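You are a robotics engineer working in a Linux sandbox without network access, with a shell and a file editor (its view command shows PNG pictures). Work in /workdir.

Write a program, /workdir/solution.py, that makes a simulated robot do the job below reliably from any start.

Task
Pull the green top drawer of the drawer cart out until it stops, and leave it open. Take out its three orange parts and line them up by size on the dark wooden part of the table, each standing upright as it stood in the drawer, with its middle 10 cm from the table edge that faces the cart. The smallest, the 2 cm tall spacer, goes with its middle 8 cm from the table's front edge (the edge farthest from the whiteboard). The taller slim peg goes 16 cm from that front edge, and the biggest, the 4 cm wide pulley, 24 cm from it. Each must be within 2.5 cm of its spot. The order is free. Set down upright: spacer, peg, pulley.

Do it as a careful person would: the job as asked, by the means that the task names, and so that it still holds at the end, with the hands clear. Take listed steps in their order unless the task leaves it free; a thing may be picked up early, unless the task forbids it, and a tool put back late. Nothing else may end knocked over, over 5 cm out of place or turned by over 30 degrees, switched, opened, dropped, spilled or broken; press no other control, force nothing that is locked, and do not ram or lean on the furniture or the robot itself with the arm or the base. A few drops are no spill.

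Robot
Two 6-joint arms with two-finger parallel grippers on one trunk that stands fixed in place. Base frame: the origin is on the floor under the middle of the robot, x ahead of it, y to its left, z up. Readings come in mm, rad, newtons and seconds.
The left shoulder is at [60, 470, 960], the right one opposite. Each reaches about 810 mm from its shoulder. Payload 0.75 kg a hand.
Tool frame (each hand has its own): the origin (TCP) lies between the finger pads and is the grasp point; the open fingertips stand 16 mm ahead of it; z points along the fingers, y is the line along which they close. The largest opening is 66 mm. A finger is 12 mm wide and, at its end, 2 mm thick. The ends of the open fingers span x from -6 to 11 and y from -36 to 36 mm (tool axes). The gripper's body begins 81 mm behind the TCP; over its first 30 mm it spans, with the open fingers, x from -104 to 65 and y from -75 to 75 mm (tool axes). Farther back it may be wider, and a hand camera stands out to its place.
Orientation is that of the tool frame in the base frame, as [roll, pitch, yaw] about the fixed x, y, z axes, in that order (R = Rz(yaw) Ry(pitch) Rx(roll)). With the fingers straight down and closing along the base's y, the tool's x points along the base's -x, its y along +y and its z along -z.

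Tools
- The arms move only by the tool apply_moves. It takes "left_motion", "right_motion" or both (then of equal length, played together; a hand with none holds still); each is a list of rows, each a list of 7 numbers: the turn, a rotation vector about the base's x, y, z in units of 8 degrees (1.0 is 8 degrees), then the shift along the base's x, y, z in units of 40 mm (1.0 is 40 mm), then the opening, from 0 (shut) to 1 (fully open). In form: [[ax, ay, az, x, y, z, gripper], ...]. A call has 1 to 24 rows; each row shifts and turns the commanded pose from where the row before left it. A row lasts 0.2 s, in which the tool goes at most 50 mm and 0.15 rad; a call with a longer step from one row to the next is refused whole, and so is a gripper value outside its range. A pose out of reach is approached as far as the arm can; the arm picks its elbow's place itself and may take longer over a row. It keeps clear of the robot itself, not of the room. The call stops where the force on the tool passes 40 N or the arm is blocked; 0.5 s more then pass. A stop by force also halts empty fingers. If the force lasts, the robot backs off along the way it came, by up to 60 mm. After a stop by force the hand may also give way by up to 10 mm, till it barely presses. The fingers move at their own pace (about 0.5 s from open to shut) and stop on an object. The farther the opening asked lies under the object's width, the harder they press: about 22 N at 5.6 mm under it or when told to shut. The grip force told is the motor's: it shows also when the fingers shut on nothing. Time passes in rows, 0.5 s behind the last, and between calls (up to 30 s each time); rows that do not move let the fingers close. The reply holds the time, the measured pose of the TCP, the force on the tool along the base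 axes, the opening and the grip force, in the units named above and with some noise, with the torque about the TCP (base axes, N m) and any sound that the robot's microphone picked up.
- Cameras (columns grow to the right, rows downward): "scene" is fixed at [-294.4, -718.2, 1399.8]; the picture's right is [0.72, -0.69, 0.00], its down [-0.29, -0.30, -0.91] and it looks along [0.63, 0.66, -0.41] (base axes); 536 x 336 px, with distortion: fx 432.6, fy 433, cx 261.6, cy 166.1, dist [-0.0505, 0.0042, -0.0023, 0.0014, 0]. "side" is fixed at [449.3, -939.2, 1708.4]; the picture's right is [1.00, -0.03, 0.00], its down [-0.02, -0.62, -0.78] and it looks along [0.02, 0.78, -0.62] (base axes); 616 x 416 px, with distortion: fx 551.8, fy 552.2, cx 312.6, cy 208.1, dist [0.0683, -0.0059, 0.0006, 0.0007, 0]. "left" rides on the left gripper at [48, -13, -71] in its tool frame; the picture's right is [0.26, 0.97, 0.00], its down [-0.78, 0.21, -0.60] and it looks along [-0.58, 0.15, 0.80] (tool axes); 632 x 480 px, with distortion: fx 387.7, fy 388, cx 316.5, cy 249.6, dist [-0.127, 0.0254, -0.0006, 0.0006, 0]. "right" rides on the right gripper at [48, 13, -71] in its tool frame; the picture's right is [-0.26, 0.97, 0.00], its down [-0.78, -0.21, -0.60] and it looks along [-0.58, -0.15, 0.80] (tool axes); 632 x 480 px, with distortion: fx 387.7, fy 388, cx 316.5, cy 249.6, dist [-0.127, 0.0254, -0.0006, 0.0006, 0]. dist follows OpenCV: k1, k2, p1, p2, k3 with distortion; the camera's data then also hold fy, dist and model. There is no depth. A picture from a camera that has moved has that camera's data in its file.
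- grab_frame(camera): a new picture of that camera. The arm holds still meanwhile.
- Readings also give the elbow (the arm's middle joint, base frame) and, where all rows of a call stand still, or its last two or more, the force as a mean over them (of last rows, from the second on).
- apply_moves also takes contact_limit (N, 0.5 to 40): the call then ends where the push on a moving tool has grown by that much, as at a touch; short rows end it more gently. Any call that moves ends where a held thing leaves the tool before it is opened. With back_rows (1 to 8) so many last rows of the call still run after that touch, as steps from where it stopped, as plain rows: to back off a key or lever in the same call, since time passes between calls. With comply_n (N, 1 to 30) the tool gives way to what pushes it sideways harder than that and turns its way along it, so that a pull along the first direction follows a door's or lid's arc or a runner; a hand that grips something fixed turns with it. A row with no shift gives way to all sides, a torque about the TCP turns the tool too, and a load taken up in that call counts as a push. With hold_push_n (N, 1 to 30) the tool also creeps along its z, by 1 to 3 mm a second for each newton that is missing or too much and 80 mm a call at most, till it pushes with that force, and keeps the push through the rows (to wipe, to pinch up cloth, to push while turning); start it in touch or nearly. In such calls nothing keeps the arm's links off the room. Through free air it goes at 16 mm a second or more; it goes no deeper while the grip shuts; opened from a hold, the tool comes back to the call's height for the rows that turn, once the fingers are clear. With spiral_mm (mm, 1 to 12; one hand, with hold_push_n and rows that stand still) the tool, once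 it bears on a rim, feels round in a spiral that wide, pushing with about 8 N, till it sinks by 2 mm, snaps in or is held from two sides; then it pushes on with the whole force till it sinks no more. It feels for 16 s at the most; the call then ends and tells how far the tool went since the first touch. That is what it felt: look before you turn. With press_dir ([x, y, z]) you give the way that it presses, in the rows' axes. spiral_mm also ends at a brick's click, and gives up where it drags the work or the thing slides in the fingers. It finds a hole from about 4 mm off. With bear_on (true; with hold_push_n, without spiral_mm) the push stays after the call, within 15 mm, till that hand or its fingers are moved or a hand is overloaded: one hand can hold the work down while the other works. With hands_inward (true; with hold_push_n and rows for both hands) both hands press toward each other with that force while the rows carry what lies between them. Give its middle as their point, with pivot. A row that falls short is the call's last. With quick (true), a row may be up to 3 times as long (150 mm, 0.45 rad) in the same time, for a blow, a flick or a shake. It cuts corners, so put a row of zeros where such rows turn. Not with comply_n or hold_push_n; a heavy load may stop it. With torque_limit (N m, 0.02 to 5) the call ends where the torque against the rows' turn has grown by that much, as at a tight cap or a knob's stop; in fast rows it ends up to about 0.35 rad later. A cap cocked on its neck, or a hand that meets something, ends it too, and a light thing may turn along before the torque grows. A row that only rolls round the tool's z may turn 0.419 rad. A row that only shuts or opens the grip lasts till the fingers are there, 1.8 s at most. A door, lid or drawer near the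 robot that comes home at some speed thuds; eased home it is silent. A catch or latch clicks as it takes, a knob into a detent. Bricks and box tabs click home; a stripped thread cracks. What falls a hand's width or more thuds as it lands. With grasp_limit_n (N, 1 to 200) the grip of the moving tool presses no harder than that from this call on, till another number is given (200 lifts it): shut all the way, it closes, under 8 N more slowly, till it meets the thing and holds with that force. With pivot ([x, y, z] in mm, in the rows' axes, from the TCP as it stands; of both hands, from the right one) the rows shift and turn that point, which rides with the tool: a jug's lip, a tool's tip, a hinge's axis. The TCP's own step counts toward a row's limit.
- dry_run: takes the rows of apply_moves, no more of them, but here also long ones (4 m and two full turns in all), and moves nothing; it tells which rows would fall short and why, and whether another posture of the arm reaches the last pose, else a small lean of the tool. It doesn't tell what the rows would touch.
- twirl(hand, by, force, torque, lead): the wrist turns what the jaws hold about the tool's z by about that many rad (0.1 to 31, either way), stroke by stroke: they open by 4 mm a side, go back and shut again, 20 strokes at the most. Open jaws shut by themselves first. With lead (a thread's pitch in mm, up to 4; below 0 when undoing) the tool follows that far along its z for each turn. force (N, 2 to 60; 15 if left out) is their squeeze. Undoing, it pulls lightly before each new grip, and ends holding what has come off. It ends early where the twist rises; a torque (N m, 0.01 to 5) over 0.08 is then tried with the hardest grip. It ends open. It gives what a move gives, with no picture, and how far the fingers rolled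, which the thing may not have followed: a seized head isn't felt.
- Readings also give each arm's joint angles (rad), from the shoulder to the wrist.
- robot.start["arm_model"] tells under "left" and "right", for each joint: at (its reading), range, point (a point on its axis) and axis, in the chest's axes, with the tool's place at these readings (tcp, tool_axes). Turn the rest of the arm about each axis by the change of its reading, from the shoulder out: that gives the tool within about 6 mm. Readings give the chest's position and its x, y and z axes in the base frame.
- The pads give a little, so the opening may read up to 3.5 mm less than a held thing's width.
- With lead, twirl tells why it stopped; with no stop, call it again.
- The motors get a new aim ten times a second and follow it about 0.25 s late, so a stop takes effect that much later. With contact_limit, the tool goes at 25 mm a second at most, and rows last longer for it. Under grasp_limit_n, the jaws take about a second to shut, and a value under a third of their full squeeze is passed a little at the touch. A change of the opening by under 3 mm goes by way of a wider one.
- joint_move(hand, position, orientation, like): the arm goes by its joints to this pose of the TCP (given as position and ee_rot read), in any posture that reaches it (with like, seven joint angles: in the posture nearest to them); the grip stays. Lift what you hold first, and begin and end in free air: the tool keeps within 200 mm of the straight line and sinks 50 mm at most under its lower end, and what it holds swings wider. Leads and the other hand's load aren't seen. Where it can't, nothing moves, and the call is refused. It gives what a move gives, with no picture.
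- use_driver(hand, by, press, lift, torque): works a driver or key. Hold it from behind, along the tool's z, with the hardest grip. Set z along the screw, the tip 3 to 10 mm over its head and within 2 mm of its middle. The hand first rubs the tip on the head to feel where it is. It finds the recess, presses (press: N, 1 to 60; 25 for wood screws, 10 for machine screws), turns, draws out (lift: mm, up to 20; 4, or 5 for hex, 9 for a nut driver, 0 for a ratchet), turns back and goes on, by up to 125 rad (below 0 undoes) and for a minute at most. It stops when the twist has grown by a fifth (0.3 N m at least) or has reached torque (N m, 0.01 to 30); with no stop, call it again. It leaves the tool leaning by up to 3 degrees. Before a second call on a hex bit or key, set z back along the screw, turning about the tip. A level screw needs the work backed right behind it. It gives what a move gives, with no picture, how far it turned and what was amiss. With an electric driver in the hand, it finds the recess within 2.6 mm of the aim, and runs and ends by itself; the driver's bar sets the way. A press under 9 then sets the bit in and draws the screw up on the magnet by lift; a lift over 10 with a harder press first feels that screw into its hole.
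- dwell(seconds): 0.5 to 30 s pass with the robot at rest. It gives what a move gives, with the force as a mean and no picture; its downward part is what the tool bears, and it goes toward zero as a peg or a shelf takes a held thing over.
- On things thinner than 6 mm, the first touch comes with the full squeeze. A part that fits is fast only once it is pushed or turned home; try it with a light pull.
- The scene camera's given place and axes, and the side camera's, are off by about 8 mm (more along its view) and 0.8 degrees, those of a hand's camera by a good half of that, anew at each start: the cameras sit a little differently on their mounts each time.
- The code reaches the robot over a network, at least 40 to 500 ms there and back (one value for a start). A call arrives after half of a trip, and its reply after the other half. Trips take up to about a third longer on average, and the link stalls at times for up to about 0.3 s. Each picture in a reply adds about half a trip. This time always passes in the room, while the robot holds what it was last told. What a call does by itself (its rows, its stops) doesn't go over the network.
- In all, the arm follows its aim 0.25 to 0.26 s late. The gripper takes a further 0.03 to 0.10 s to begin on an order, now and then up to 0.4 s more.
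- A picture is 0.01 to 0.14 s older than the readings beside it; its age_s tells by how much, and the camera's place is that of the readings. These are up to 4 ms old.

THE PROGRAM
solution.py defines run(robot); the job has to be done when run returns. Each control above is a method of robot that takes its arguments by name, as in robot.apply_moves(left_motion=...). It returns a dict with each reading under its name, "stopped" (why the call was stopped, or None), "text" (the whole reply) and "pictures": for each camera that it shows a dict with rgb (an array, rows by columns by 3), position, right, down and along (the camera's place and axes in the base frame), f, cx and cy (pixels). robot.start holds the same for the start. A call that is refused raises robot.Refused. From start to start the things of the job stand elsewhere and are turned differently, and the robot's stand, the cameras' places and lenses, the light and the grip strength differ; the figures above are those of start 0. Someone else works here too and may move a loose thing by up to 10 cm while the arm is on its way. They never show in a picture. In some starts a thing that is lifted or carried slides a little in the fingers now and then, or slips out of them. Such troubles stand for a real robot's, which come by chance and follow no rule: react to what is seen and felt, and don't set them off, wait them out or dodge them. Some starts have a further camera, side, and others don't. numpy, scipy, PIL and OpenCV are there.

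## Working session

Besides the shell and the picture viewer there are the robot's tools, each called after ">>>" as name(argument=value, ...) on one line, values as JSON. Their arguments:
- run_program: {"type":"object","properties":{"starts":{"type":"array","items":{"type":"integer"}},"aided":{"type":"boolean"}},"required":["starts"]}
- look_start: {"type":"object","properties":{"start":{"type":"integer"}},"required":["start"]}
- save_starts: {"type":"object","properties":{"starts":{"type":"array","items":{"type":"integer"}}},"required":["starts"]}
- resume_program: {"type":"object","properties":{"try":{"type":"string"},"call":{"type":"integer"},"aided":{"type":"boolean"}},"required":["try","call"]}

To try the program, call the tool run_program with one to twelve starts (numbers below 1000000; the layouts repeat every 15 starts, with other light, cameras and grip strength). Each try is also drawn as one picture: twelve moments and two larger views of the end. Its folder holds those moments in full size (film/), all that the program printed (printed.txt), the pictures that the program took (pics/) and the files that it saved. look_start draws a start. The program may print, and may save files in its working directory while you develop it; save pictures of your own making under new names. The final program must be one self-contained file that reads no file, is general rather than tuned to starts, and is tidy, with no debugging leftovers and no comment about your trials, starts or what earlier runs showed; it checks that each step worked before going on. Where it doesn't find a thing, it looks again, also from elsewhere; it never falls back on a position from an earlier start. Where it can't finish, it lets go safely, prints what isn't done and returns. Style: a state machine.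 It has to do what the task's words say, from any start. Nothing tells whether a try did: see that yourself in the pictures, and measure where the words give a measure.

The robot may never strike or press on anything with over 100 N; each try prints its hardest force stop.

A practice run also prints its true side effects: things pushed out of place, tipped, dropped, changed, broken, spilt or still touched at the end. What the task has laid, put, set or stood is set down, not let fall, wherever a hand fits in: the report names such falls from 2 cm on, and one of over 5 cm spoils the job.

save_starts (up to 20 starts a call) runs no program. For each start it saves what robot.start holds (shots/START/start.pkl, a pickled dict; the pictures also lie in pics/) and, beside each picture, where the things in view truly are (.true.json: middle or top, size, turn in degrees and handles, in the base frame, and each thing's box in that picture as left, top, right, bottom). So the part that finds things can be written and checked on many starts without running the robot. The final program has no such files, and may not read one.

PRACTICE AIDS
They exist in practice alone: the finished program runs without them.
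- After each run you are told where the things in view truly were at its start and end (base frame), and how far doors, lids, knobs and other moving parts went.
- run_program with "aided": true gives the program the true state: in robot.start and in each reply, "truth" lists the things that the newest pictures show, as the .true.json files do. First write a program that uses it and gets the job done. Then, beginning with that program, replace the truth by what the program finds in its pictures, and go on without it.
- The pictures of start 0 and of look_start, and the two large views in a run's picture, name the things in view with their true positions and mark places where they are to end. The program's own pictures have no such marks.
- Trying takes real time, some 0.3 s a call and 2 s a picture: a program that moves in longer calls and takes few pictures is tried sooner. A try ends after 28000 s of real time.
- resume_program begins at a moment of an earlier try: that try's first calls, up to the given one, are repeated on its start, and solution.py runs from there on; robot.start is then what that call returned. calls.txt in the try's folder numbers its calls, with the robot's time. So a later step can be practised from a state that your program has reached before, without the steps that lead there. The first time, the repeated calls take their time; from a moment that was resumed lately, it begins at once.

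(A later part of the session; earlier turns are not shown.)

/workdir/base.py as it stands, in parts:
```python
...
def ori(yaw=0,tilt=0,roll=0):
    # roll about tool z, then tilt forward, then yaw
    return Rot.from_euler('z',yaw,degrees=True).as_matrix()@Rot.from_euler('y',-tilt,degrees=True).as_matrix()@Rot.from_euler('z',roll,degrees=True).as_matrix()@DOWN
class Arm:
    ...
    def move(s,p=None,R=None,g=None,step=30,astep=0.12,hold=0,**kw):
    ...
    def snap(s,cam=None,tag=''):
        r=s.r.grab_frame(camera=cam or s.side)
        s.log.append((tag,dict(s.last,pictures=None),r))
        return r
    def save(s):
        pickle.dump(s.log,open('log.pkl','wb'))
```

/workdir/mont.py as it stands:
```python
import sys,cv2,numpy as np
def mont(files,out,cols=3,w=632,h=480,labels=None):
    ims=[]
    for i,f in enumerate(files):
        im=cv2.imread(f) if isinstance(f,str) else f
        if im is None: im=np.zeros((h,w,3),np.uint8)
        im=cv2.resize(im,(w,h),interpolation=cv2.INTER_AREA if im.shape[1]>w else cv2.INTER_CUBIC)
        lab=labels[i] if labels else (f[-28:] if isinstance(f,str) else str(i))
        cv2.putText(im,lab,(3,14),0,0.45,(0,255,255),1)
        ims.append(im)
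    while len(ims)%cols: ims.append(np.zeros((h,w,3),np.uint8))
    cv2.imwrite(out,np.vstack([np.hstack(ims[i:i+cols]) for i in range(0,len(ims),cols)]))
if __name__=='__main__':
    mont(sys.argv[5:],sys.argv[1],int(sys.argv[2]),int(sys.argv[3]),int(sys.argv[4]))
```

View /workdir/v/a.png

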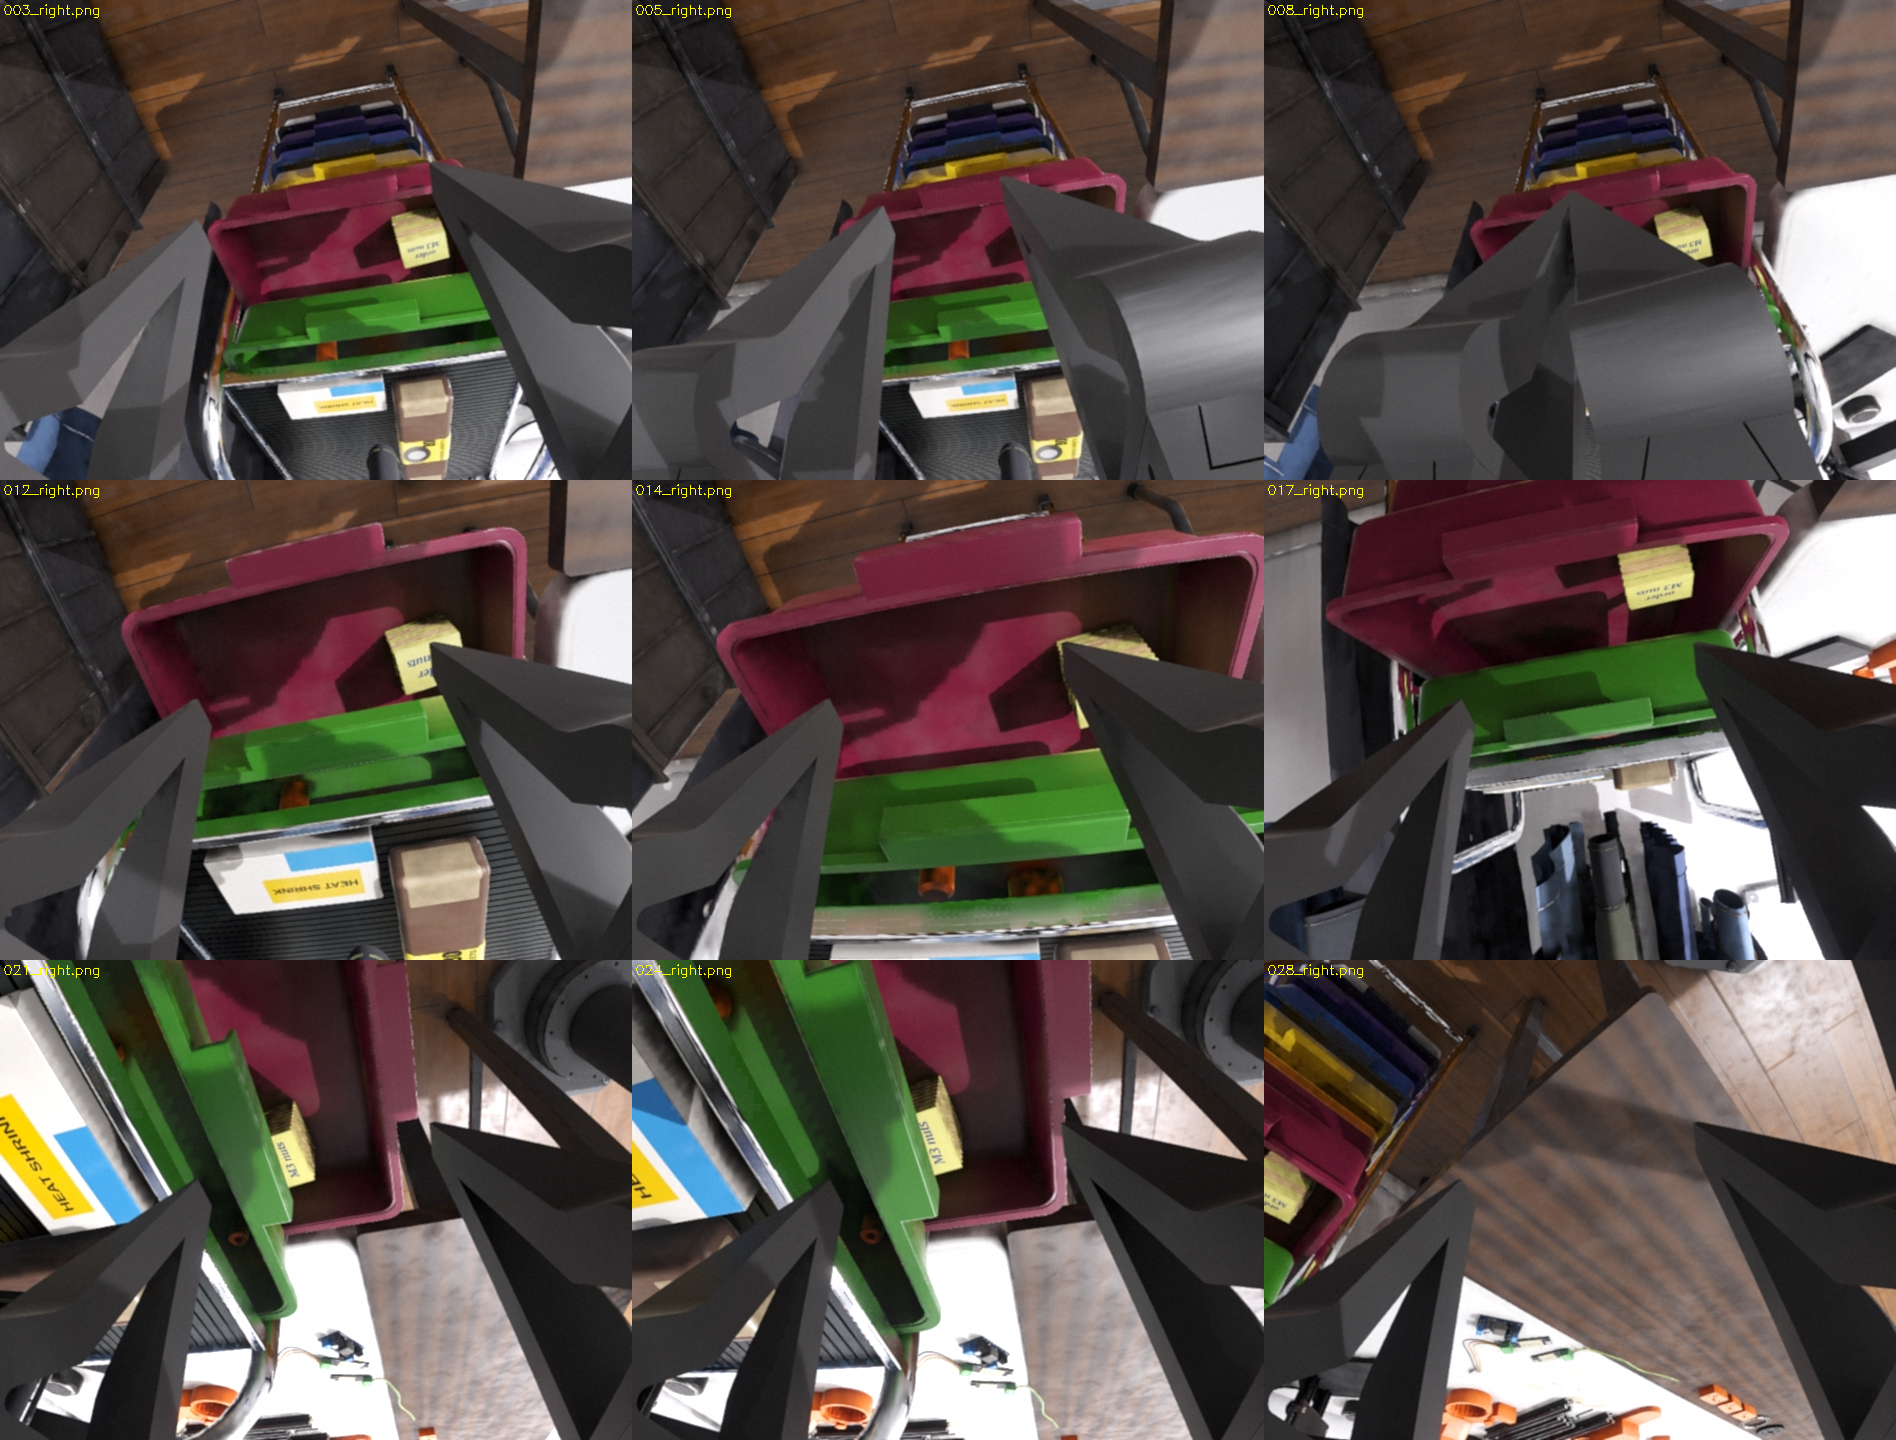

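```bash
cd /workdir; cat > vis.py <<'E'
import numpy as np, cv2, pickle
from scipy.spatial.transform import Rotation as Rot
from mont import mont
class Cam:
    def __init__(s,p):
        s.rgb=p['rgb']; s.p=np.array(p['position'],float)
        R=np.array([p['right'],p['down'],p['along']],float).T
        s.R=Rot.from_matrix(R).as_matrix()
        s.K=np.array([[p['f'],0,p['cx']],[0,p.get('fy',p['f']),p['cy']],[0,0,1]]); s.d=np.array(p.get('dist',np.zeros(5)),float)
    def proj(s,P,p=None,R=None):
        p=s.p if p is None else p; R=s.R if R is None else R
        Q=(np.atleast_2d(P)-p)@R
        z=np.maximum(Q[:,2],1e-3); x=Q[:,0]/z; y=Q[:,1]/z; r2=np.minimum(x*x+y*y,2.5)
        k1,k2,p1,p2,k3=s.d; g=1+k1*r2+k2*r2*r2+k3*r2**3
        u=x*g+2*p1*x*y+p2*(r2+2*x*x); v=y*g+p1*(r2+2*y*y)+2*p2*x*y
        uv=np.c_[u*s.K[0,0]+s.K[0,2],v*s.K[1,1]+s.K[1,2]]
        uv[(Q[:,2]<5)|(r2>=2.5)]=-1e4
        return uv
    def rays(s,uv):
        n=cv2.undistortPointsIter(np.array(uv,float).reshape(-1,1,2),s.K,s.d,None,None,(3,30,1e-8)).reshape(-1,2)
        return np.c_[n,np.ones(len(n))]@s.R.T
    def onz(s,uv,z):
        r=s.rays(uv); return s.p+r*((z-s.p[2])/r[:,2])[:,None]
def dense(P,step=4):
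    P=np.array(P,float); out=[]
    for a,b in zip(P[:-1],P[1:]):
        n=max(1,int(np.linalg.norm(b-a)/step)); out+=[a+(b-a)*t for t in np.arange(n)/n]
    return np.array(out)
def boxtop(c,s,yaw):
    R=Rot.from_euler('z',yaw,degrees=True).as_matrix()
    return np.array([c+R@np.array([a*s[0]/2,b*s[1]/2,s[2]/2]) for a,b in[(1,1),(1,-1),(-1,-1),(-1,1),(1,1)]])
def dots(im,uv,col,sc=1,r=1):
    for u,v in uv:
        if -50<u<2000 and -50<v<2000: cv2.circle(im,(int(round((u+.5)*sc-.5)),int(round((v+.5)*sc-.5))),r,col,-1)
def bgr(c,sc=1,g=1):
    im=(255*(c.rgb[:,:,::-1]/255.)**g).astype(np.uint8)
    return cv2.resize(im,None,fx=sc,fy=sc,interpolation=cv2.INTER_CUBIC)
E
cat > t1.py <<'E'
from vis import *
L=pickle.load(open('runs/002_start1/log.pkl','rb'))
print([(t['name'],t.get('box')) for t in L[5][2]['truth']])
ims=[]
for i in [1,5,6,8,12,13]:
    r=L[i][2]; c=Cam(r['pictures']['right']); im=bgr(c)
    for P in [boxtop(np.array([717,-290,872]),[100,55,16],-90),boxtop(np.array([653,-175,727]),[50,38,50],-82),[[273,400,740],[273,-70,740],[600,-70,740]],[[633,-300,844],[633,-200,844]]]:
        dots(im,c.proj(dense(P)),(255,255,0))
    ims.append(im)
mont(ims,'v/a.png',3,560,425)
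E
python3 t1.py
```

```text
[('green cart drawer', None), ('long printed spacer', None), ('work table', None), ('solid printed peg', None), ('heat shrink pack', None), ('sticky note block', None), ('sanding sheet pack', None), ('upper maroon cart drawer', None), ('lower maroon cart drawer', None), ('voltage converter board', None), ('black coat', None), ('bus adapter board', None)]
```

View /workdir/v/a.png

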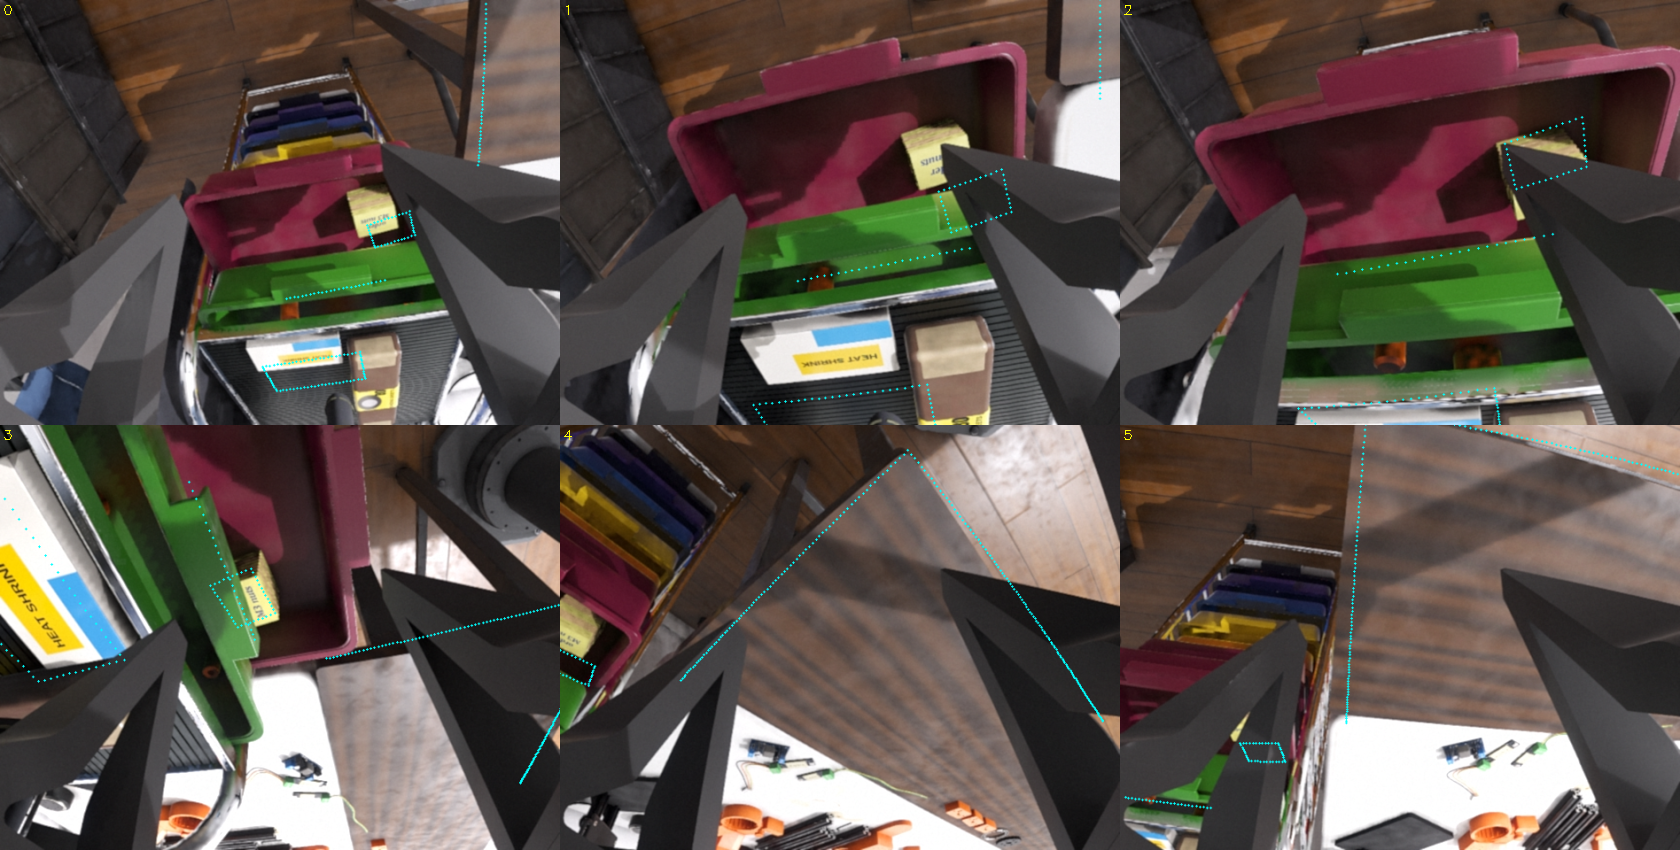

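```bash
cd /workdir; cat >> base.py <<'E'
class Kin:
    def __init__(s,start,side='right'):
        m=start['arm_model'][side]; k=[0,1,3,4,5,6]
        s.at=np.array(m['at'])[k]; s.rng=np.array(m['range'])[k]
        o=np.array(start['chest position'])
        s.pt=np.array(m['point'])[k]+o; s.ax=np.array(m['axis'])[k]; s.ax/=np.linalg.norm(s.ax,axis=1)[:,None]
        s.tcp=np.array(m['tcp'])+o; s.R0=Rot.from_matrix(np.array(m['tool_axes']).T).as_matrix()
    def fk(s,q,full=False):
        R=np.eye(3); t=np.zeros(3); P=[];A=[]
        for i in range(6):
            P.append(R@s.pt[i]+t); A.append(R@s.ax[i])
            Q=cv2.Rodrigues(s.ax[i]*(q[i]-s.at[i]))[0]
            t=t+R@(s.pt[i]-Q@s.pt[i]); R=R@Q
        p=R@s.tcp+t
        return (p,R@s.R0,np.array(P),np.array(A)) if full else (p,R@s.R0)
    def ik(s,p,R,q=None):
        q=s.at.copy() if q is None else np.array(q)
        for it in range(60):
            a,B,P,A=s.fk(q,True)
            e=np.r_[p-a,200*Rot.from_matrix(R@B.T).as_rotvec()]
            if np.linalg.norm(e)<0.05: break
            J=np.c_[np.cross(A,a-P),200*A].T
            d=J.T@np.linalg.solve(J@J.T+25*np.eye(6),e)
            q=q+d*min(1,0.3/np.abs(d).max()); q[2]=max(q[2],0.3)
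        return q,np.linalg.norm(e)
def q6(r,side='right'): return np.array(r[side+'_joint angles'])[[0,1,3,4,5,6]]
E
cat base.py - > solution.py <<'E'
def run(robot):
    a=Arm(robot); K=Kin(robot.start); l=Arm(robot,'left')
    l.move([330,380,1080],ori())
    T={t['name']:t for t in robot.start['truth']}
    h=np.array(T['green cart drawer']['handles'][0])
    a.snap(tag='start')
    for nm,p,R in [('A',h+[-170,0,130],ori(0,0)),('B',h+[-130,0,110],ori(25,25,-25))]:
        q,e=K.ik(p,R); print(q,e)
        for j in range(6):
            for sg in (1,-1):
                qq=q.copy(); qq[j]+=sg*0.08
                a.move(*K.fk(qq)); a.move(p,R,hold=2); a.snap(tag=f'{nm} j{j} from {sg}')
    for t in [15,10,5,0,-5,-10,-20,-10,-5,0,5,10,15,25,35]:
        a.move(h+[-150+2*t,0,110],ori(25,t,-25),hold=2); a.snap(tag=f'tilt {t}')
    rng=np.random.default_rng(0); n=0
    while n<25:
        p=h+rng.uniform([-250,-80,70],[-60,250,180]); az=np.degrees(np.arctan2(p[1]+470,p[0]-60))
        R=ori(az+rng.uniform(-20,20),rng.uniform(0,35),rng.uniform(-70,50))
        q,e=K.ik(p,R)
        if e>0.1 or q[2]<0.5: continue
        n+=1
        a.move(p,R,hold=2); a.snap(tag='rand')
    a.save()
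E
python3 -c "
from base import *
S=pickle.load(open('shots/1/start.pkl','rb'));K=Kin(S)
for _,l,r in pickle.load(open('runs/002_start1/log.pkl','rb'))[::2]:
    p,R=K.fk(q6(l)); print((p-l['right_position']).round(1),np.degrees(Rot.from_matrix(R@Rot.from_euler('xyz',l['right_ee_rot']).as_matrix().T).as_rotvec()).round(2))
"
```

```text
[-0.3  0.1 -0.1] [ 0.   -0.03 -0.03]
[-0.2  0.4 -0.3] [-0.01  0.04  0.1 ]
[ 0.1 -0.1 -0.2] [ 0.03 -0.02 -0.04]
[-0.3  0.4  0.3] [ 0.06 -0.1   0.09]
[-0.2  0.8  0.2] [ 0.11 -0.03 -0.02]
[-0.3  0.2 -0. ] [-0.07  0.02  0.04]
[ 0.  -0.4  0.1] [-0.08  0.01 -0.01]
[-0.5  0.6  0.4] [ 0.09 -0.05 -0.03]
```

>>> run_program(starts=[1], aided=true)

```text
start 1: the program ran to its end; ended at 164 s after 154 calls; force stops 0; side effects: cart drawer was not taken as far as it goes; picture: runs/003_start1/film.png
truly, at the start (base frame, mm): green cart drawer middle [815.0, -250.0, 800.0], slid to 26.0 (shut 0.0, open 260.0); long printed spacer middle [689.0, -151.0, 797.0], turned -131.0 degrees; work table top [763.0, 540.0, 740.0], turned -90.0 degrees; solid printed peg middle [722.0, -297.0, 809.0], turned 37.0 degrees; heat shrink pack middle [717.0, -290.0, 872.0], turned -90.0 degrees; voltage converter board middle [657.0, 126.0, 748.0], turned 118.0 degrees; sticky note block middle [653.0, -175.0, 727.0], turned -82.0 degrees; bus adapter board middle [662.0, 180.0, 746.0], turned -29.0 degrees
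truly, at the end (base frame, mm): green cart drawer middle [815.0, -250.0, 800.0], slid to 26.0 (shut 0.0, open 260.0); long printed spacer middle [689.0, -151.0, 797.0], turned -131.0 degrees; work table top [763.0, 540.0, 740.0], turned -90.0 degrees; solid printed peg middle [722.0, -297.0, 809.0], turned 37.0 degrees; printed pulley middle [799.0, -236.0, 809.0], turned -2.0 degrees; sticky note block middle [653.0, -175.0, 727.0], turned -82.0 degrees; heat shrink pack middle [717.0, -290.0, 872.0], turned -90.0 degrees; upper maroon cart drawer middle [729.0, -250.0, 715.0], slid to 112.0 (shut 0.0, open 260.0); printed mount block middle [550.0, 520.0, 748.0], turned -87.0 degrees; signal wire middle [594.0, 334.0, 741.0]; signal wire middle [596.0, 336.0, 741.0]; sanding sheet pack middle [825.0, -205.0, 879.0], turned 180.0 degrees
truly, parts that move: green cart drawer slides from 0 (shut) to 260 (open) mm: 26 at the start, 26 to 26 on the way, 26 at the end; upper maroon cart drawer slides from 0 (shut) to 260 (open) mm: 112 at the start, 112 to 112 on the way, 112 at the end; lower maroon cart drawer slides from 0 (shut) to 260 (open) mm: 60 at the start, 60 to 60 on the way, 60 at the end; block three brass insert slides from 0 (shut) to 4 (open) mm: 0 at the start, 0 to 0 on the way, 0 at the end
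0.0 []
t 99.9 cmd [ 545.9 -318.9  994.3] err [ -0.5   1.1 -14.8] [0.  1.6 0.2] F [19.2, 7.4, 0.8] op 65.9 0.1 []
t 102.6 cmd [ 439.9 -190.5  917.1] err [ 1.6 -1.2  5.8] [ 0.7 -0.3 -0. ] F [0.8, -0.3, 6.6] op 65.9 0.1 []
t 105.0 cmd [ 499.9 -203.4 1023.7] err [-1.8  0.3  0.9] [0.5 0.6 0.3] F [-16.2, -7.5, -6.0] op 65.9 0.1 []
t 108.0 cmd [ 513.8 -201.7  928.9] err [-0.4 -2.2  5.4] [ 0.5 -0.6  0.4] F [1.9, 1.4, 5.7] op 65.9 0.0 []
t 110.7 cmd [ 475.3  -36.5 1016.7] err [ 1.2 -2.  -1.3] [ 0.2  0.1 -0.1] F [-20.4, -22.3, -10.5] op 65.9 0.1 []
t 113.4 cmd [ 495.9 -218.5  957.1] err [ -1.9   0.5 -16.3] [-0.1  2.3  0. ] F [20.5, 11.1, 1.8] op 65.9 0.0 []
t 117.2 cmd [ 399.   -55.2 1000.6] err [ -1.   -2.8 -16.7] [-2.   0.5 -0.2] F [1.5, 0.2, -5.5] op 65.9 0.0 []
t 120.1 cmd [ 446.9 -280.4  963.5] err [-0.7  0.6 -7.2] [-0.8  0.3 -0. ] F [14.3, 7.9, -1.4] op 65.9 0.1 []
t 123.4 cmd [ 459.9 -264.5  924. ] err [-1.  -1.   5.4] [ 0.9 -0.  -0.1] F [1.0, -0.9, 5.9] op 65.9 0.0 []
t 126.5 cmd [420.9 -19.1 954.2] err [-1.1 -2.5 -0.7] [0.2 1.1 0.2] F [-5.7, -7.9, 0.8] op 65.9 0.1 []
t 128.4 cmd [466.7 -15.  969. ] err [-1.  -1.1 -2.2] [-0.1  1.   0.2] F [-18.6, -19.5, -5.5] op 65.9 0.0 []
t 131.2 cmd [ 563.3 -178.2  997.4] err [ -0.4   0.9 -21.3] [-0.6  2.5  0.6] F [-4.3, -2.7, -7.9] op 65.9 0.0 []
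t 133.5 cmd [461.8 -87.6 992.2] err [ 1.7  0.7 -0.3] [ 0.3  1.1 -0.2] F [-23.5, -20.9, -10.1] op 65.9 0.1 []
t 136.0 cmd [559.2 -10.6 915.6] err [-3.5 -0.3 -3.3] [-0.2  1.5  0.6] F [-10.3, -8.7, 1.0] op 65.9 0.0 []
t 139.7 cmd [ 411.3   -9.  1011.9] err [  1.4  -1.3 -25.7] [-1.9  1.3 -0.1] F [-0.8, -2.5, -7.9] op 65.9 0.1 []
t 142.9 cmd [390.7 -88.4 981.6] err [  1.4   0.3 -15.2] [-2.3  0.5 -0.4] F [11.6, 16.0, 0.8] op 65.9 0.0 []
t 145.4 cmd [ 527.  -160.8 1016.2] err [-2.  -1.2 -0.2] [-0.7 -0.3 -0.2] F [-13.1, -10.4, -3.6] op 65.9 0.1 []
t 148.2 cmd [ 448.4 -188.  1020.3] err [  3.1   0.4 -13.6] [-0.9  0.7 -0.4] F [15.2, 10.3, 0.3] op 65.9 0.2 []
t 150.7 cmd [ 551.7 -255.5  927.7] err [-1.   1.1  3.5] [ 0.7 -0.6  0.4] F [-0.2, 1.5, 5.3] op 65.9 0.0 []
t 152.8 cmd [ 536.8 -145.   945.7] err [-3.3 -2.4 -0.9] [0.2 0.5 0.3] F [-13.9, -10.3, -0.6] op 65.9 0.1 []
t 155.9 cmd [ 565.2 -208.1  974.8] err [ -0.8   0.8 -22.2] [-1.4  1.4  0.2] F [11.4, 6.3, -4.4] op 65.9 0.0 []
t 160.7 cmd [460.2 -29.7 918.7] err [-1.4 -2.3 -0.5] [0.2 1.2 0.3] F [-18.7, -19.8, -3.9] op 65.9 0.0 []
t 163.4 cmd [ 384.9 -209.5  922.6] err [-1.7  1.5 -7.5] [-0.6  1.9  0.9] F [13.9, 11.1, -0.8] op 65.9 0.0 []
```

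```bash
cd /workdir; cat > sfm.py <<'E'
from vis import *
import sys, scipy.sparse as sp, scipy.sparse.linalg as spl
def finger_mask(cams):
    m=np.full((480,632),255,np.uint8)
    cv2.fillPoly(m,[np.array([[200,200],[225,245],[190,480],[0,480],[0,305]]),np.array([[420,150],[632,190],[632,480],[540,480],[425,200]])],0)
    return m
def tracks(cams,mask=None):
    sift=cv2.SIFT_create(2500,contrastThreshold=0.012); F=[]
    m=finger_mask(cams) if mask is None else mask
    for c in cams:
        g=cv2.cvtColor(bgr(c,1,0.6),cv2.COLOR_BGR2GRAY)
        k,d=sift.detectAndCompute(g,m); uv=np.array([x.pt for x in k])-0.25
        d=np.sqrt(d/d.sum(1,keepdims=True))
        r=c.rays(uv)@c.R
        F.append((uv,d,r[:,:2]))
    par={}
    def find(a):
        while par.setdefault(a,a)!=a: par[a]=par[par[a]]; a=par[a]
        return a
    for i in range(len(cams)):
        for j in range(i):
            S=F[i][1]@F[j][1].T; b=S.argmax(1); ar=np.arange(len(b)); s1=S[ar,b]; mut=S.argmax(0)[b]==ar; S[ar,b]=0; s2=S.max(1)
            ok=mut&(np.sqrt(np.maximum(1-s1,0))<0.7*np.sqrt(1-s2)); a=ar[ok]; b=b[ok]
            if len(a)<20: continue
            E,inl=cv2.findEssentialMat(F[i][2][a],F[j][2][b],np.eye(3),cv2.RANSAC,0.999,1/390)
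            if inl is None or inl.sum()<15: continue
            for x,y in zip(a[inl[:,0]>0],b[inl[:,0]>0]): par[find((i,x))]=find((j,y))
    G={}
    for k in list(par): G.setdefault(find(k),[]).append(k)
    out=[]
    for g in G.values():
        if len(g)>=3 and len({i for i,_ in g})==len(g):
            if np.ptp([cams[i].p for i,_ in g],axis=0).max()>30: out.append([(i,F[i][2][x],F[i][0][x]) for i,x in g])
    return out
def skew(v):
    S=np.zeros((len(v),3,3)); S[:,0,1]=-v[:,2];S[:,0,2]=v[:,1];S[:,1,0]=v[:,2];S[:,1,2]=-v[:,0];S[:,2,0]=-v[:,1];S[:,2,1]=v[:,0]; return S
def ba(cams,tr):
    n=len(cams); P=np.array([c.p for c in cams]); R=np.array([c.R for c in cams]); P0=P.copy(); R0=R.copy()
    ci=np.array([o[0] for t in tr for o in t]); pi=np.array([k for k,t in enumerate(tr) for o in t]); ob=np.array([o[1] for t in tr for o in t])
    X=np.zeros((len(tr),3))
    for k,t in enumerate(tr):
        A=np.zeros((3,3)); b=np.zeros(3)
        for i,r,_ in t:
            d=R[i]@np.r_[r,1]; d/=np.linalg.norm(d); M=np.eye(3)-np.outer(d,d); A+=M+0.01*np.eye(3); b+=M@P[i]+0.01*(P[i]+500*d)
        X[k]=np.linalg.solve(A,b)
    m=len(ci)
    for it in range(70):
        sc=max(0.5,30*0.85**it)
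        D=X[pi]-P[ci]; Q=np.einsum('nij,ni->nj',R[ci],D); z=np.maximum(Q[:,2],30); e=(Q[:,:2]/z[:,None]-ob)*390
        en=np.linalg.norm(e,axis=1); w=np.sqrt(1/(1+(en/sc)**2))/sc
        J=np.zeros((m,2,3)); J[:,0,0]=J[:,1,1]=390/z; J[:,:,2]=-390*Q[:,:2]/z[:,None]**2
        JX=J@R[ci].transpose(0,2,1)*w[:,None,None]; JJ=np.concatenate([-JX,JX@skew(D),JX],2)
        cols=np.concatenate([ci[:,None]*6+np.arange(6),6*n+pi[:,None]*3+np.arange(3)],1)
        A=sp.csr_matrix((JJ.ravel(),(np.repeat(np.arange(2*m),9),np.repeat(cols,2,0).ravel())),shape=(2*m,6*n+3*len(X)))
        pw=np.r_[np.tile([1/15]*3+[1/0.07]*3,n),np.zeros(3*len(X))]**2
        pe=np.r_[np.c_[P-P0,Rot.from_matrix(R@R0.transpose(0,2,1)).as_rotvec()].ravel(),np.zeros(3*len(X))]
        damp=np.r_[np.zeros(6*n),np.repeat(1/(np.linalg.norm(X-P.mean(0),axis=1)*(0.3 if it<35 else 3))**2,3)]
        H=(A.T@A+sp.diags(pw+damp)).tocsr(); g=A.T@(e*w[:,None]).ravel()+pw*pe
        Hcc=H[:6*n,:6*n].toarray(); Hcp=H[:6*n,6*n:]; Hp=H[6*n:,6*n:].tobsr((3,3)); Hp.data=np.linalg.inv(Hp.data)
        Y=Hcp@Hp; dc=-np.linalg.solve(Hcc-(Y@Hcp.T).toarray(),g[:6*n]-Y@g[6*n:]); dp=-(Hp@(g[6*n:]+Hcp.T@dc)).reshape(-1,3)
        dc=dc.reshape(-1,6); P=P+dc[:,:3]; R=Rot.from_rotvec(dc[:,3:]).as_matrix()@R; X=X+dp
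    print('obs',m,'median err',np.median(en),'per cam min',np.bincount(ci[en<1],minlength=n).min())
    return P,R,X,(ci,pi,en)
if __name__=='__main__':
    L=pickle.load(open(sys.argv[1]+'/log.pkl','rb')); cams=[Cam(r['pictures']['right']) for _,_,r in L if 'right' in r['pictures']]
    tr=tracks(cams); print(len(tr))
    pickle.dump((tr,)+ba(cams,tr),open(sys.argv[1]+'/ba.pkl','wb'))
E
time python3 sfm.py runs/003_start1
cat > t2.py <<'E'
from vis import *
from base import *
np.set_printoptions(suppress=True,linewidth=200,precision=1)
L=pickle.load(open('runs/003_start1/log.pkl','rb')); tr,P,R,X,(ci,pi,en)=pickle.load(open('runs/003_start1/ba.pkl','rb'))
K=Kin(pickle.load(open('shots/1/start.pkl','rb')))
for i,(tag,l,r) in enumerate(L):
    c=Cam(r['pictures']['right']); q=q6(l); p,Rt=K.fk(q); E=R[i]@c.R.T; pt=P[i]+E@(p-c.p)
    print(f'{tag:14s}',pt-p,np.degrees(Rot.from_matrix(E).as_rotvec()),'dq',np.degrees(K.ik(pt,E@Rt,q)[0]-q),'q',np.degrees(q).round(0),(en[ci==i]<1).sum())
E
python3 t2.py
```

```text
2264
obs 17402 median err 0.42898643710800954 per cam min 36
start          [6.3 4.6 4.2] [ 0.4 -0.1 -0.1] dq [-0.1  1.3 -2.5  0.3  0.9 -0.1] q [36.  5. 86.  0. 89. 36.] 177
A j0 from 1    [0.7 1.7 0.3] [ 0.1 -0.   0.3] dq [ 0.1  0.2 -0.4  0.   0.1 -0.2] q [29. 20. 79.  0. 81. 29.] 275
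A j0 from -1   [1.  1.6 0.1] [ 0.  -0.   0.3] dq [ 0.1  0.3 -0.5  0.   0.1 -0.2] q [28. 20. 79.  0. 81. 28.] 279
A j1 from 1    [0.  2.  0.5] [0.1 0.  0.4] dq [ 0.2  0.1 -0.3  0.1  0.2 -0.2] q [28. 22. 79.  0. 81. 28.] 218
A j1 from -1   [1.2 1.5 0.2] [ 0.  -0.   0.3] dq [ 0.1  0.3 -0.5  0.   0.2 -0.2] q [28. 20. 78.  0. 81. 28.] 285
A j2 from 1    [0.8 1.8 0.4] [ 0.1 -0.1  0.3] dq [ 0.1  0.2 -0.4  0.   0.1 -0.2] q [29. 20. 79.  0. 81. 29.] 277
A j2 from -1   [0.7 1.5 0.5] [ 0.1 -0.1  0.3] dq [ 0.1  0.2 -0.4  0.   0.1 -0.2] q [29. 20. 78.  0. 81. 29.] 301
A j3 from 1    [1.3 1.5 0. ] [ 0.1 -0.1  0.3] dq [ 0.1  0.3 -0.5  0.   0.1 -0.2] q [29. 20. 78.  0. 81. 29.] 294
A j3 from -1   [0.9 1.4 0.1] [ 0.1 -0.   0.3] dq [ 0.1  0.3 -0.4  0.1  0.1 -0.3] q [29. 20. 78. -0. 81. 29.] 280
A j4 from 1    [1.  1.5 0.2] [ 0.1 -0.   0.3] dq [ 0.1  0.3 -0.5  0.   0.1 -0.2] q [29. 20. 78.  0. 81. 29.] 292
A j4 from -1   [0.9 1.4 0.1] [ 0.1 -0.   0.3] dq [ 0.1  0.2 -0.4  0.   0.1 -0.2] q [29. 20. 78.  0. 81. 29.] 301
A j5 from 1    [0.9 1.4 0.2] [ 0.1 -0.1  0.3] dq [ 0.1  0.2 -0.4  0.   0.1 -0.2] q [29. 20. 78.  0. 81. 29.] 283
A j5 from -1   [0.9 1.5 0.3] [ 0.1 -0.   0.3] dq [ 0.1  0.2 -0.4  0.   0.1 -0.2] q [28. 20. 78.  0. 81. 28.] 305
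B j0 from 1    [-5.   1.7 -0.9] [-0.6 -0.3  0.8] dq [ 0.7 -0.6  1.  -0.8 -0.4  0.2] q [27. 15. 97. -1. 45. 27.] 215
B j0 from -1   [-4.9  2.1 -1. ] [-0.6 -0.3  0.7] dq [ 0.7 -0.5  1.  -0.9 -0.4  0.4] q [26. 15. 97. -1. 44. 27.] 197
B j1 from 1    [-5.   1.9 -1. ] [-0.6 -0.3  0.8] dq [ 0.7 -0.6  1.  -0.8 -0.5  0.3] q [27. 15. 97. -1. 45. 27.] 194
B j1 from -1   [-4.1  1.7 -1.4] [-0.7 -0.3  0.7] dq [ 0.7 -0.4  0.9 -1.  -0.4  0.4] q [27. 12. 97. -1. 45. 27.] 214
B j2 from 1    [-4.3  1.6 -1.3] [-0.6 -0.3  0.7] dq [ 0.7 -0.5  1.  -0.9 -0.5  0.4] q [27. 13. 97. -1. 45. 27.] 230
B j2 from -1   [-4.3  1.5 -1.7] [-0.7 -0.3  0.6] dq [ 0.7 -0.4  1.  -1.  -0.5  0.4] q [27. 13. 97. -1. 45. 27.] 232
B j3 from 1    [-4.2  1.6 -1.5] [-0.7 -0.4  0.7] dq [ 0.7 -0.4  1.  -1.  -0.5  0.4] q [27. 13. 97. -1. 45. 27.] 237
B j3 from -1   [-4.3  1.5 -1.4] [-0.7 -0.3  0.7] dq [ 0.7 -0.5  0.9 -1.  -0.5  0.4] q [27. 13. 97. -1. 45. 27.] 217
B j4 from 1    [-4.3  1.3 -1.4] [-0.7 -0.3  0.7] dq [ 0.6 -0.5  1.  -0.9 -0.5  0.3] q [27. 13. 97. -1. 45. 27.] 218
B j4 from -1   [-4.6  1.6 -1.5] [-0.7 -0.3  0.6] dq [ 0.7 -0.5  1.  -1.  -0.5  0.4] q [27. 13. 97. -1. 44. 27.] 220
B j5 from 1    [-4.6  1.8 -1.3] [-0.7 -0.3  0.7] dq [ 0.7 -0.5  1.  -1.  -0.4  0.4] q [27. 13. 97. -1. 45. 28.] 227
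B j5 from -1   [-4.6  1.8 -1.4] [-0.7 -0.3  0.7] dq [ 0.7 -0.5  0.9 -1.  -0.4  0.4] q [27. 13. 97. -1. 45. 26.] 239
tilt 15        [-2.8  0.2 -2. ] [-0.5 -0.2  0.5] dq [ 0.4 -0.3  0.9 -0.5 -0.5 -0. ] q [26. 20. 85. -0. 60. 26.] 212
tilt 10        [-2.2  0.5 -1.4] [-0.3 -0.1  0.5] dq [ 0.3 -0.3  0.7 -0.3 -0.4 -0.1] q [26. 21. 82.  0. 67. 26.] 210
tilt 5         [-1.6  0.7 -0.9] [-0.2 -0.1  0.4] dq [ 0.2 -0.2  0.5 -0.2 -0.3 -0.1] q [27. 23. 79.  0. 73. 27.] 216
tilt 0         [-0.7  1.1 -0.5] [ 0.  -0.   0.4] dq [ 0.2 -0.   0.1 -0.  -0.1 -0.2] q [27. 24. 76.  0. 79. 27.] 231
tilt -5        [-0.2  1.6 -0.3] [0.2 0.  0.3] dq [ 0.1  0.1 -0.1  0.1 -0.1 -0.2] q [28. 26. 73.  0. 85. 27.] 234
tilt -10       [ 0.5  2.4 -0. ] [0.3 0.1 0.2] dq [ 0.1  0.3 -0.5  0.3  0.1 -0.2] q [28. 28. 71.  1. 91. 28.] 169
tilt -20       [1.7 3.4 0.6] [0.6 0.2 0. ] dq [ 0.   0.6 -1.1  0.6  0.4 -0.1] q [ 29.  32.  66.   1. 102.  29.] 142
tilt -10       [-0.2  2.5 -0. ] [0.4 0.1 0.3] dq [ 0.1  0.2 -0.3  0.4  0.  -0.2] q [28. 30. 70.  1. 91. 29.] 163
tilt -5        [-0.6  1.9  0. ] [0.2 0.  0.3] dq [ 0.2  0.  -0.   0.2 -0.1 -0.2] q [28. 28. 73.  1. 85. 28.] 229
tilt 0         [-0.8  1.2 -0.4] [0.1 0.  0.4] dq [ 0.1 -0.   0.1  0.1 -0.1 -0.3] q [28. 27. 75.  0. 80. 28.] 228
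tilt 5         [-1.6  1.  -0.9] [-0.1 -0.1  0.5] dq [ 0.2 -0.1  0.4 -0.1 -0.3 -0.2] q [27. 25. 78.  0. 74. 27.] 221
tilt 10        [-2.6  0.5 -1.1] [-0.3 -0.1  0.5] dq [ 0.3 -0.3  0.8 -0.3 -0.4 -0.2] q [27. 23. 81.  0. 67. 26.] 226
tilt 15        [-3.4  0.3 -1.4] [-0.4 -0.2  0.6] dq [ 0.4 -0.4  1.  -0.5 -0.5 -0.1] q [26. 22. 84.  0. 61. 26.] 202
tilt 25        [-5.3  0.2 -2.5] [-0.7 -0.3  0.6] dq [ 0.5 -0.6  1.5 -0.9 -0.8  0.3] q [25. 20. 90.  0. 47. 25.] 200
tilt 35        [-7.3  0.4 -3.4] [-1.  -0.3  0.6] dq [ 0.7 -0.8  1.9 -1.7 -1.   0.9] q [24. 19. 95.  1. 33. 23.] 166
rand           [-6.6 -0.6 -0.4] [-0.3  0.4  1.5] dq [ 0.1 -0.9  1.4  0.8 -0.3 -1.8] q [ 31.  18. 100. -16.  38.  -6.] 137
rand           [4.5 0.  2.3] [-0.  -1.  -0.3] dq [-0.   0.2 -0.6 -0.8 -0.5  0.4] q [38. 27. 72. 12. 54. 44.] 181
rand           [-5.2  0.1 -5.6] [-1.2  0.2  0.8] dq [ 0.5 -0.3  1.5 -1.1 -0.5  0.1] q [ 20.  13.  93. -10.  47.  26.] 36
rand           [-3.3  2.8  2.7] [ 0.3 -0.   1.3] dq [ 0.3 -0.5  0.3  0.9 -0.1 -1.5] q [ 39.  13. 104. -10.  41.  16.] 113
rand           [  4.1 -10.1  -3.5] [-0.7 -0.4 -0.3] dq [-1.  -0.2  0.9 -0.4 -0.6 -0.9] q [ 28.  16.  79.  11.  64. -34.] 238
rand           [-3.1 -0.8 -1.5] [-0.4 -0.4  0.4] dq [ 0.3 -0.6  1.3 -0.5 -0.9 -0.1] q [29. 24. 83.  5. 54. 20.] 159
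rand           [ 9.2 -1.1  2.9] [ 0.6 -0.6 -0.4] dq [-0.7  1.2 -2.5  0.1  0.4 -0.3] q [47. 39. 42. -2. 79. 38.] 150
rand           [ 0.4 -6.1 -1.2] [-0.1  0.   0.3] dq [-0.7 -0.4  0.9  0.  -0.4 -1. ] q [ 29.  27.  75.   3.  73. -22.] 167
rand           [ 6.4  8.8 10.5] [ 0.8 -0.6  0.6] dq [-0.1  1.1 -3.3  0.6  1.1 -1.2] q [ 53.  17.  86. -10.  49.  81.] 160
rand           [-0.8  5.6  1.5] [-0.3 -0.2  0.6] dq [ 0.9  0.2 -0.5 -0.5  0.3  0.5] q [26. 12. 95.  1. 66. 51.] 166
rand           [-3.2 -2.9 -0. ] [-0.2  0.   0.8] dq [-0.1 -0.6  0.9 -0.  -0.1 -0.9] q [ 27.  14.  97.   2.  58. -15.] 132
rand           [10.  -3.4  7.4] [ 0.8 -0.2  0.5] dq [-1.3 -0.  -1.3  1.1  0.4 -2.1] q [ 53.  32.  67.  -6.  61. -21.] 200
rand           [13.2 -7.8  4.5] [ 0.5 -0.3 -0.1] dq [-1.6  0.4 -1.4  0.6  0.5 -1.6] q [ 48.  40.  50.  -1.  69. -46.] 207
rand           [  2.1 -10.   -4.1] [-0.5 -0.2 -0.1] dq [-0.9 -0.8  2.2 -0.3 -1.3 -0.8] q [ 30.  37.  53.   1.  75. -25.] 155
rand           [11.3 -7.1  2.8] [ 0.7  0.  -0.6] dq [-1.5  1.2 -2.7  0.6  1.1 -0.8] q [ 43.  44.  36.   2.  97. -35.] 195
rand           [  9.9 -12.5  -2.4] [-0.3 -0.8 -0.6] dq [-1.3 -0.6  1.7 -0.1 -1.4 -1.2] q [ 40.  52.  42.  13.  55. -67.] 168
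rand           [10.9 -0.2  7.6] [ 1.3 -0.4 -0.4] dq [-1.   1.  -3.   0.6  0.8 -0.6] q [51. 38. 48.  4. 80. 28.] 158
rand           [ 6.4 12.2 10. ] [ 0.8 -0.5  0.8] dq [ 0.1  1.5 -4.   0.6  1.4 -1.3] q [ 53.  17.  89. -13.  54.  97.] 129
rand           [5.  5.5 1.5] [-0.5 -0.5  0.4] dq [ 0.4  1.4 -2.4 -0.7  0.9 -0.2] q [ 37.  22.  73. -13.  58.  87.] 86
rand           [4.4 2.7 2.3] [ 0.2 -0.3  0.1] dq [-0.   0.8 -1.6 -0.   0.4 -0.1] q [36. 19. 74.  0. 78. 39.] 196
rand           [-5.8 -1.5 -4. ] [-0.7 -0.   0.8] dq [ 0.3 -0.7  1.9 -0.6 -1.  -0.2] q [25. 25. 83. -4. 51. 15.] 126
rand           [-1.2 -4.2 -2. ] [-0.3 -0.4  0.5] dq [-0.3 -0.6  1.5 -0.1 -1.1 -0.8] q [35. 27. 78. -2. 46. -0.] 204
rand           [-2.6  0.5 -3. ] [-0.9 -0.6  0.3] dq [ 0.5 -0.3  1.2 -1.4 -1.   0.7] q [27. 26. 78.  2. 48. 47.] 86
rand           [10.8 -6.5  4.3] [ 0.6 -0.3 -0. ] dq [-1.4  0.1 -0.9  0.6  0.3 -1.4] q [ 46.  43.  53.   5.  71. -45.] 147
rand           [ 0.8 -0.8  5.6] [0.5 0.  0.9] dq [-0.5 -0.6 -0.3  0.7  0.6 -1.6] q [ 38.  12. 104.   2.  57. -23.] 91
real	0m53.074s
user	1m24.202s
sys	0m1.880s
```

```bash
cd /workdir; mkdir -p d1; python3 -c "
import pickle
A=pickle.load(open('runs/003_start1/log.pkl','rb'));B=pickle.load(open('runs/002_start1/log.pkl','rb'))
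B=[b for i,b in enumerate(B) if 'right' in b[2]['pictures'] and i not in (2,3,14,15)]
pickle.dump(B+A[1:2]+A[13:14]+A[25:40:2]+A[40:],open('d1/log.pkl','wb'))"
python3 sfm.py d1; sed -i 's#runs/003_start1#d1#g; s#,(en\[ci==i\]<1).sum())#,(en[ci==i]<1).sum(),Rt.T@(c.p-p),r["pictures"]["right"]["age_s"])#' t2.py; python3 t2.py | head -14
```

```text
1611
obs 8253 median err 0.32427005334735465 per cam min 0
               [4.6 4.9 3.5] [ 0.2 -0.3  0.2] dq [ 0.2  1.  -2.   0.   0.6 -0.1] q [36.  5. 86.  0. 89. 36.] 136 [ 47.8  12.8 -70.4] 0.041
               [0.9 3.5 0.9] [-0.  -0.2  0.5] dq [ 0.4  0.4 -0.7 -0.1  0.2 -0.1] q [31. 14. 84.  0. 82. 30.] 197 [ 47.8  12.2 -70.4] 0.027
               [-2.6  0.7 -2.4] [-0.3 -0.1  0.6] dq [ 0.3 -0.3  1.  -0.3 -0.7 -0.2] q [26. 30. 69.  0. 81. 26.] 161 [ 47.6  13.  -70.3] 0.039
               [ 6.9  2.1 15.3] [ 1.3 -4.  -0.4] dq [ 0.  -4.7  5.9 -0.4 -5.4 -0. ] q [ 22.  61.  16.   4. 114.  23.] 75 [ 45.7  12.5 -65.5] 0.055
               [-17.4  -4.8 -19.9] [-1.6  2.5  0.7] dq [ 0.4 -1.1  5.9 -0.5 -1.9 -0.2] q [23. 46. 52. -1. 79. 23.] 37 [ 50.5  11.3 -66.6] 0.038
               [0. 0. 0.] [0. 0. 0.] dq [0. 0. 0. 0. 0. 0.] q [ 37.  17. 117. -73.  27. 100.] 0 [ 49.3  12.  -70.8] 0.028
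               [0. 0. 0.] [0. 0. 0.] dq [0. 0. 0. 0. 0. 0.] q [ 17.  53.  28.   6.  98. -72.] 0 [ 48.9  12.7 -69.1] 0.04
               [0. 0. 0.] [0. 0. 0.] dq [0. 0. 0. 0. 0. 0.] q [ 20.  64.  16.   6. 100. -69.] 0 [ 47.5  11.5 -73.1] 0.03
               [6.3 3.2 9. ] [ 1.2 -0.1  0.8] dq [-0.7  0.1 -1.8  0.8  0.8 -1.7] q [54. 19. 87.  1. 71. -6.] 84 [ 47.9  14.1 -70.3] 0.037
               [ 7.2  7.3 10.1] [ 1.6 -0.1  0.4] dq [-0.6  1.  -3.6  0.8  1.2 -1. ] q [58. 30. 67.  2. 83. 35.] 99 [ 47.2  12.  -70.2] 0.047
A j0 from 1    [-0.6  2.4 -0.4] [-0.1 -0.2  0.6] dq [ 0.4  0.1 -0.  -0.2 -0.1 -0.1] q [29. 20. 79.  0. 81. 29.] 255 [ 48.1  12.3 -70.7] 0.053
B j0 from 1    [-5.6  2.1 -1.3] [-0.8 -0.3  1.1] dq [ 0.8 -0.6  1.1 -1.  -0.4  0.1] q [27. 15. 97. -1. 45. 27.] 154 [ 48.   12.1 -70.2] 0.023
tilt 15        [-3.9  0.8 -2.3] [-0.7 -0.3  0.8] dq [ 0.6 -0.4  1.1 -0.8 -0.6 -0.1] q [26. 20. 85. -0. 60. 26.] 219 [ 48.   12.7 -70.4] 0.048
tilt 5         [-2.7  1.4 -1.5] [-0.4 -0.2  0.7] dq [ 0.5 -0.3  0.8 -0.4 -0.5 -0.1] q [27. 23. 79.  0. 73. 27.] 234 [ 48.   12.7 -70.5] 0.027
```

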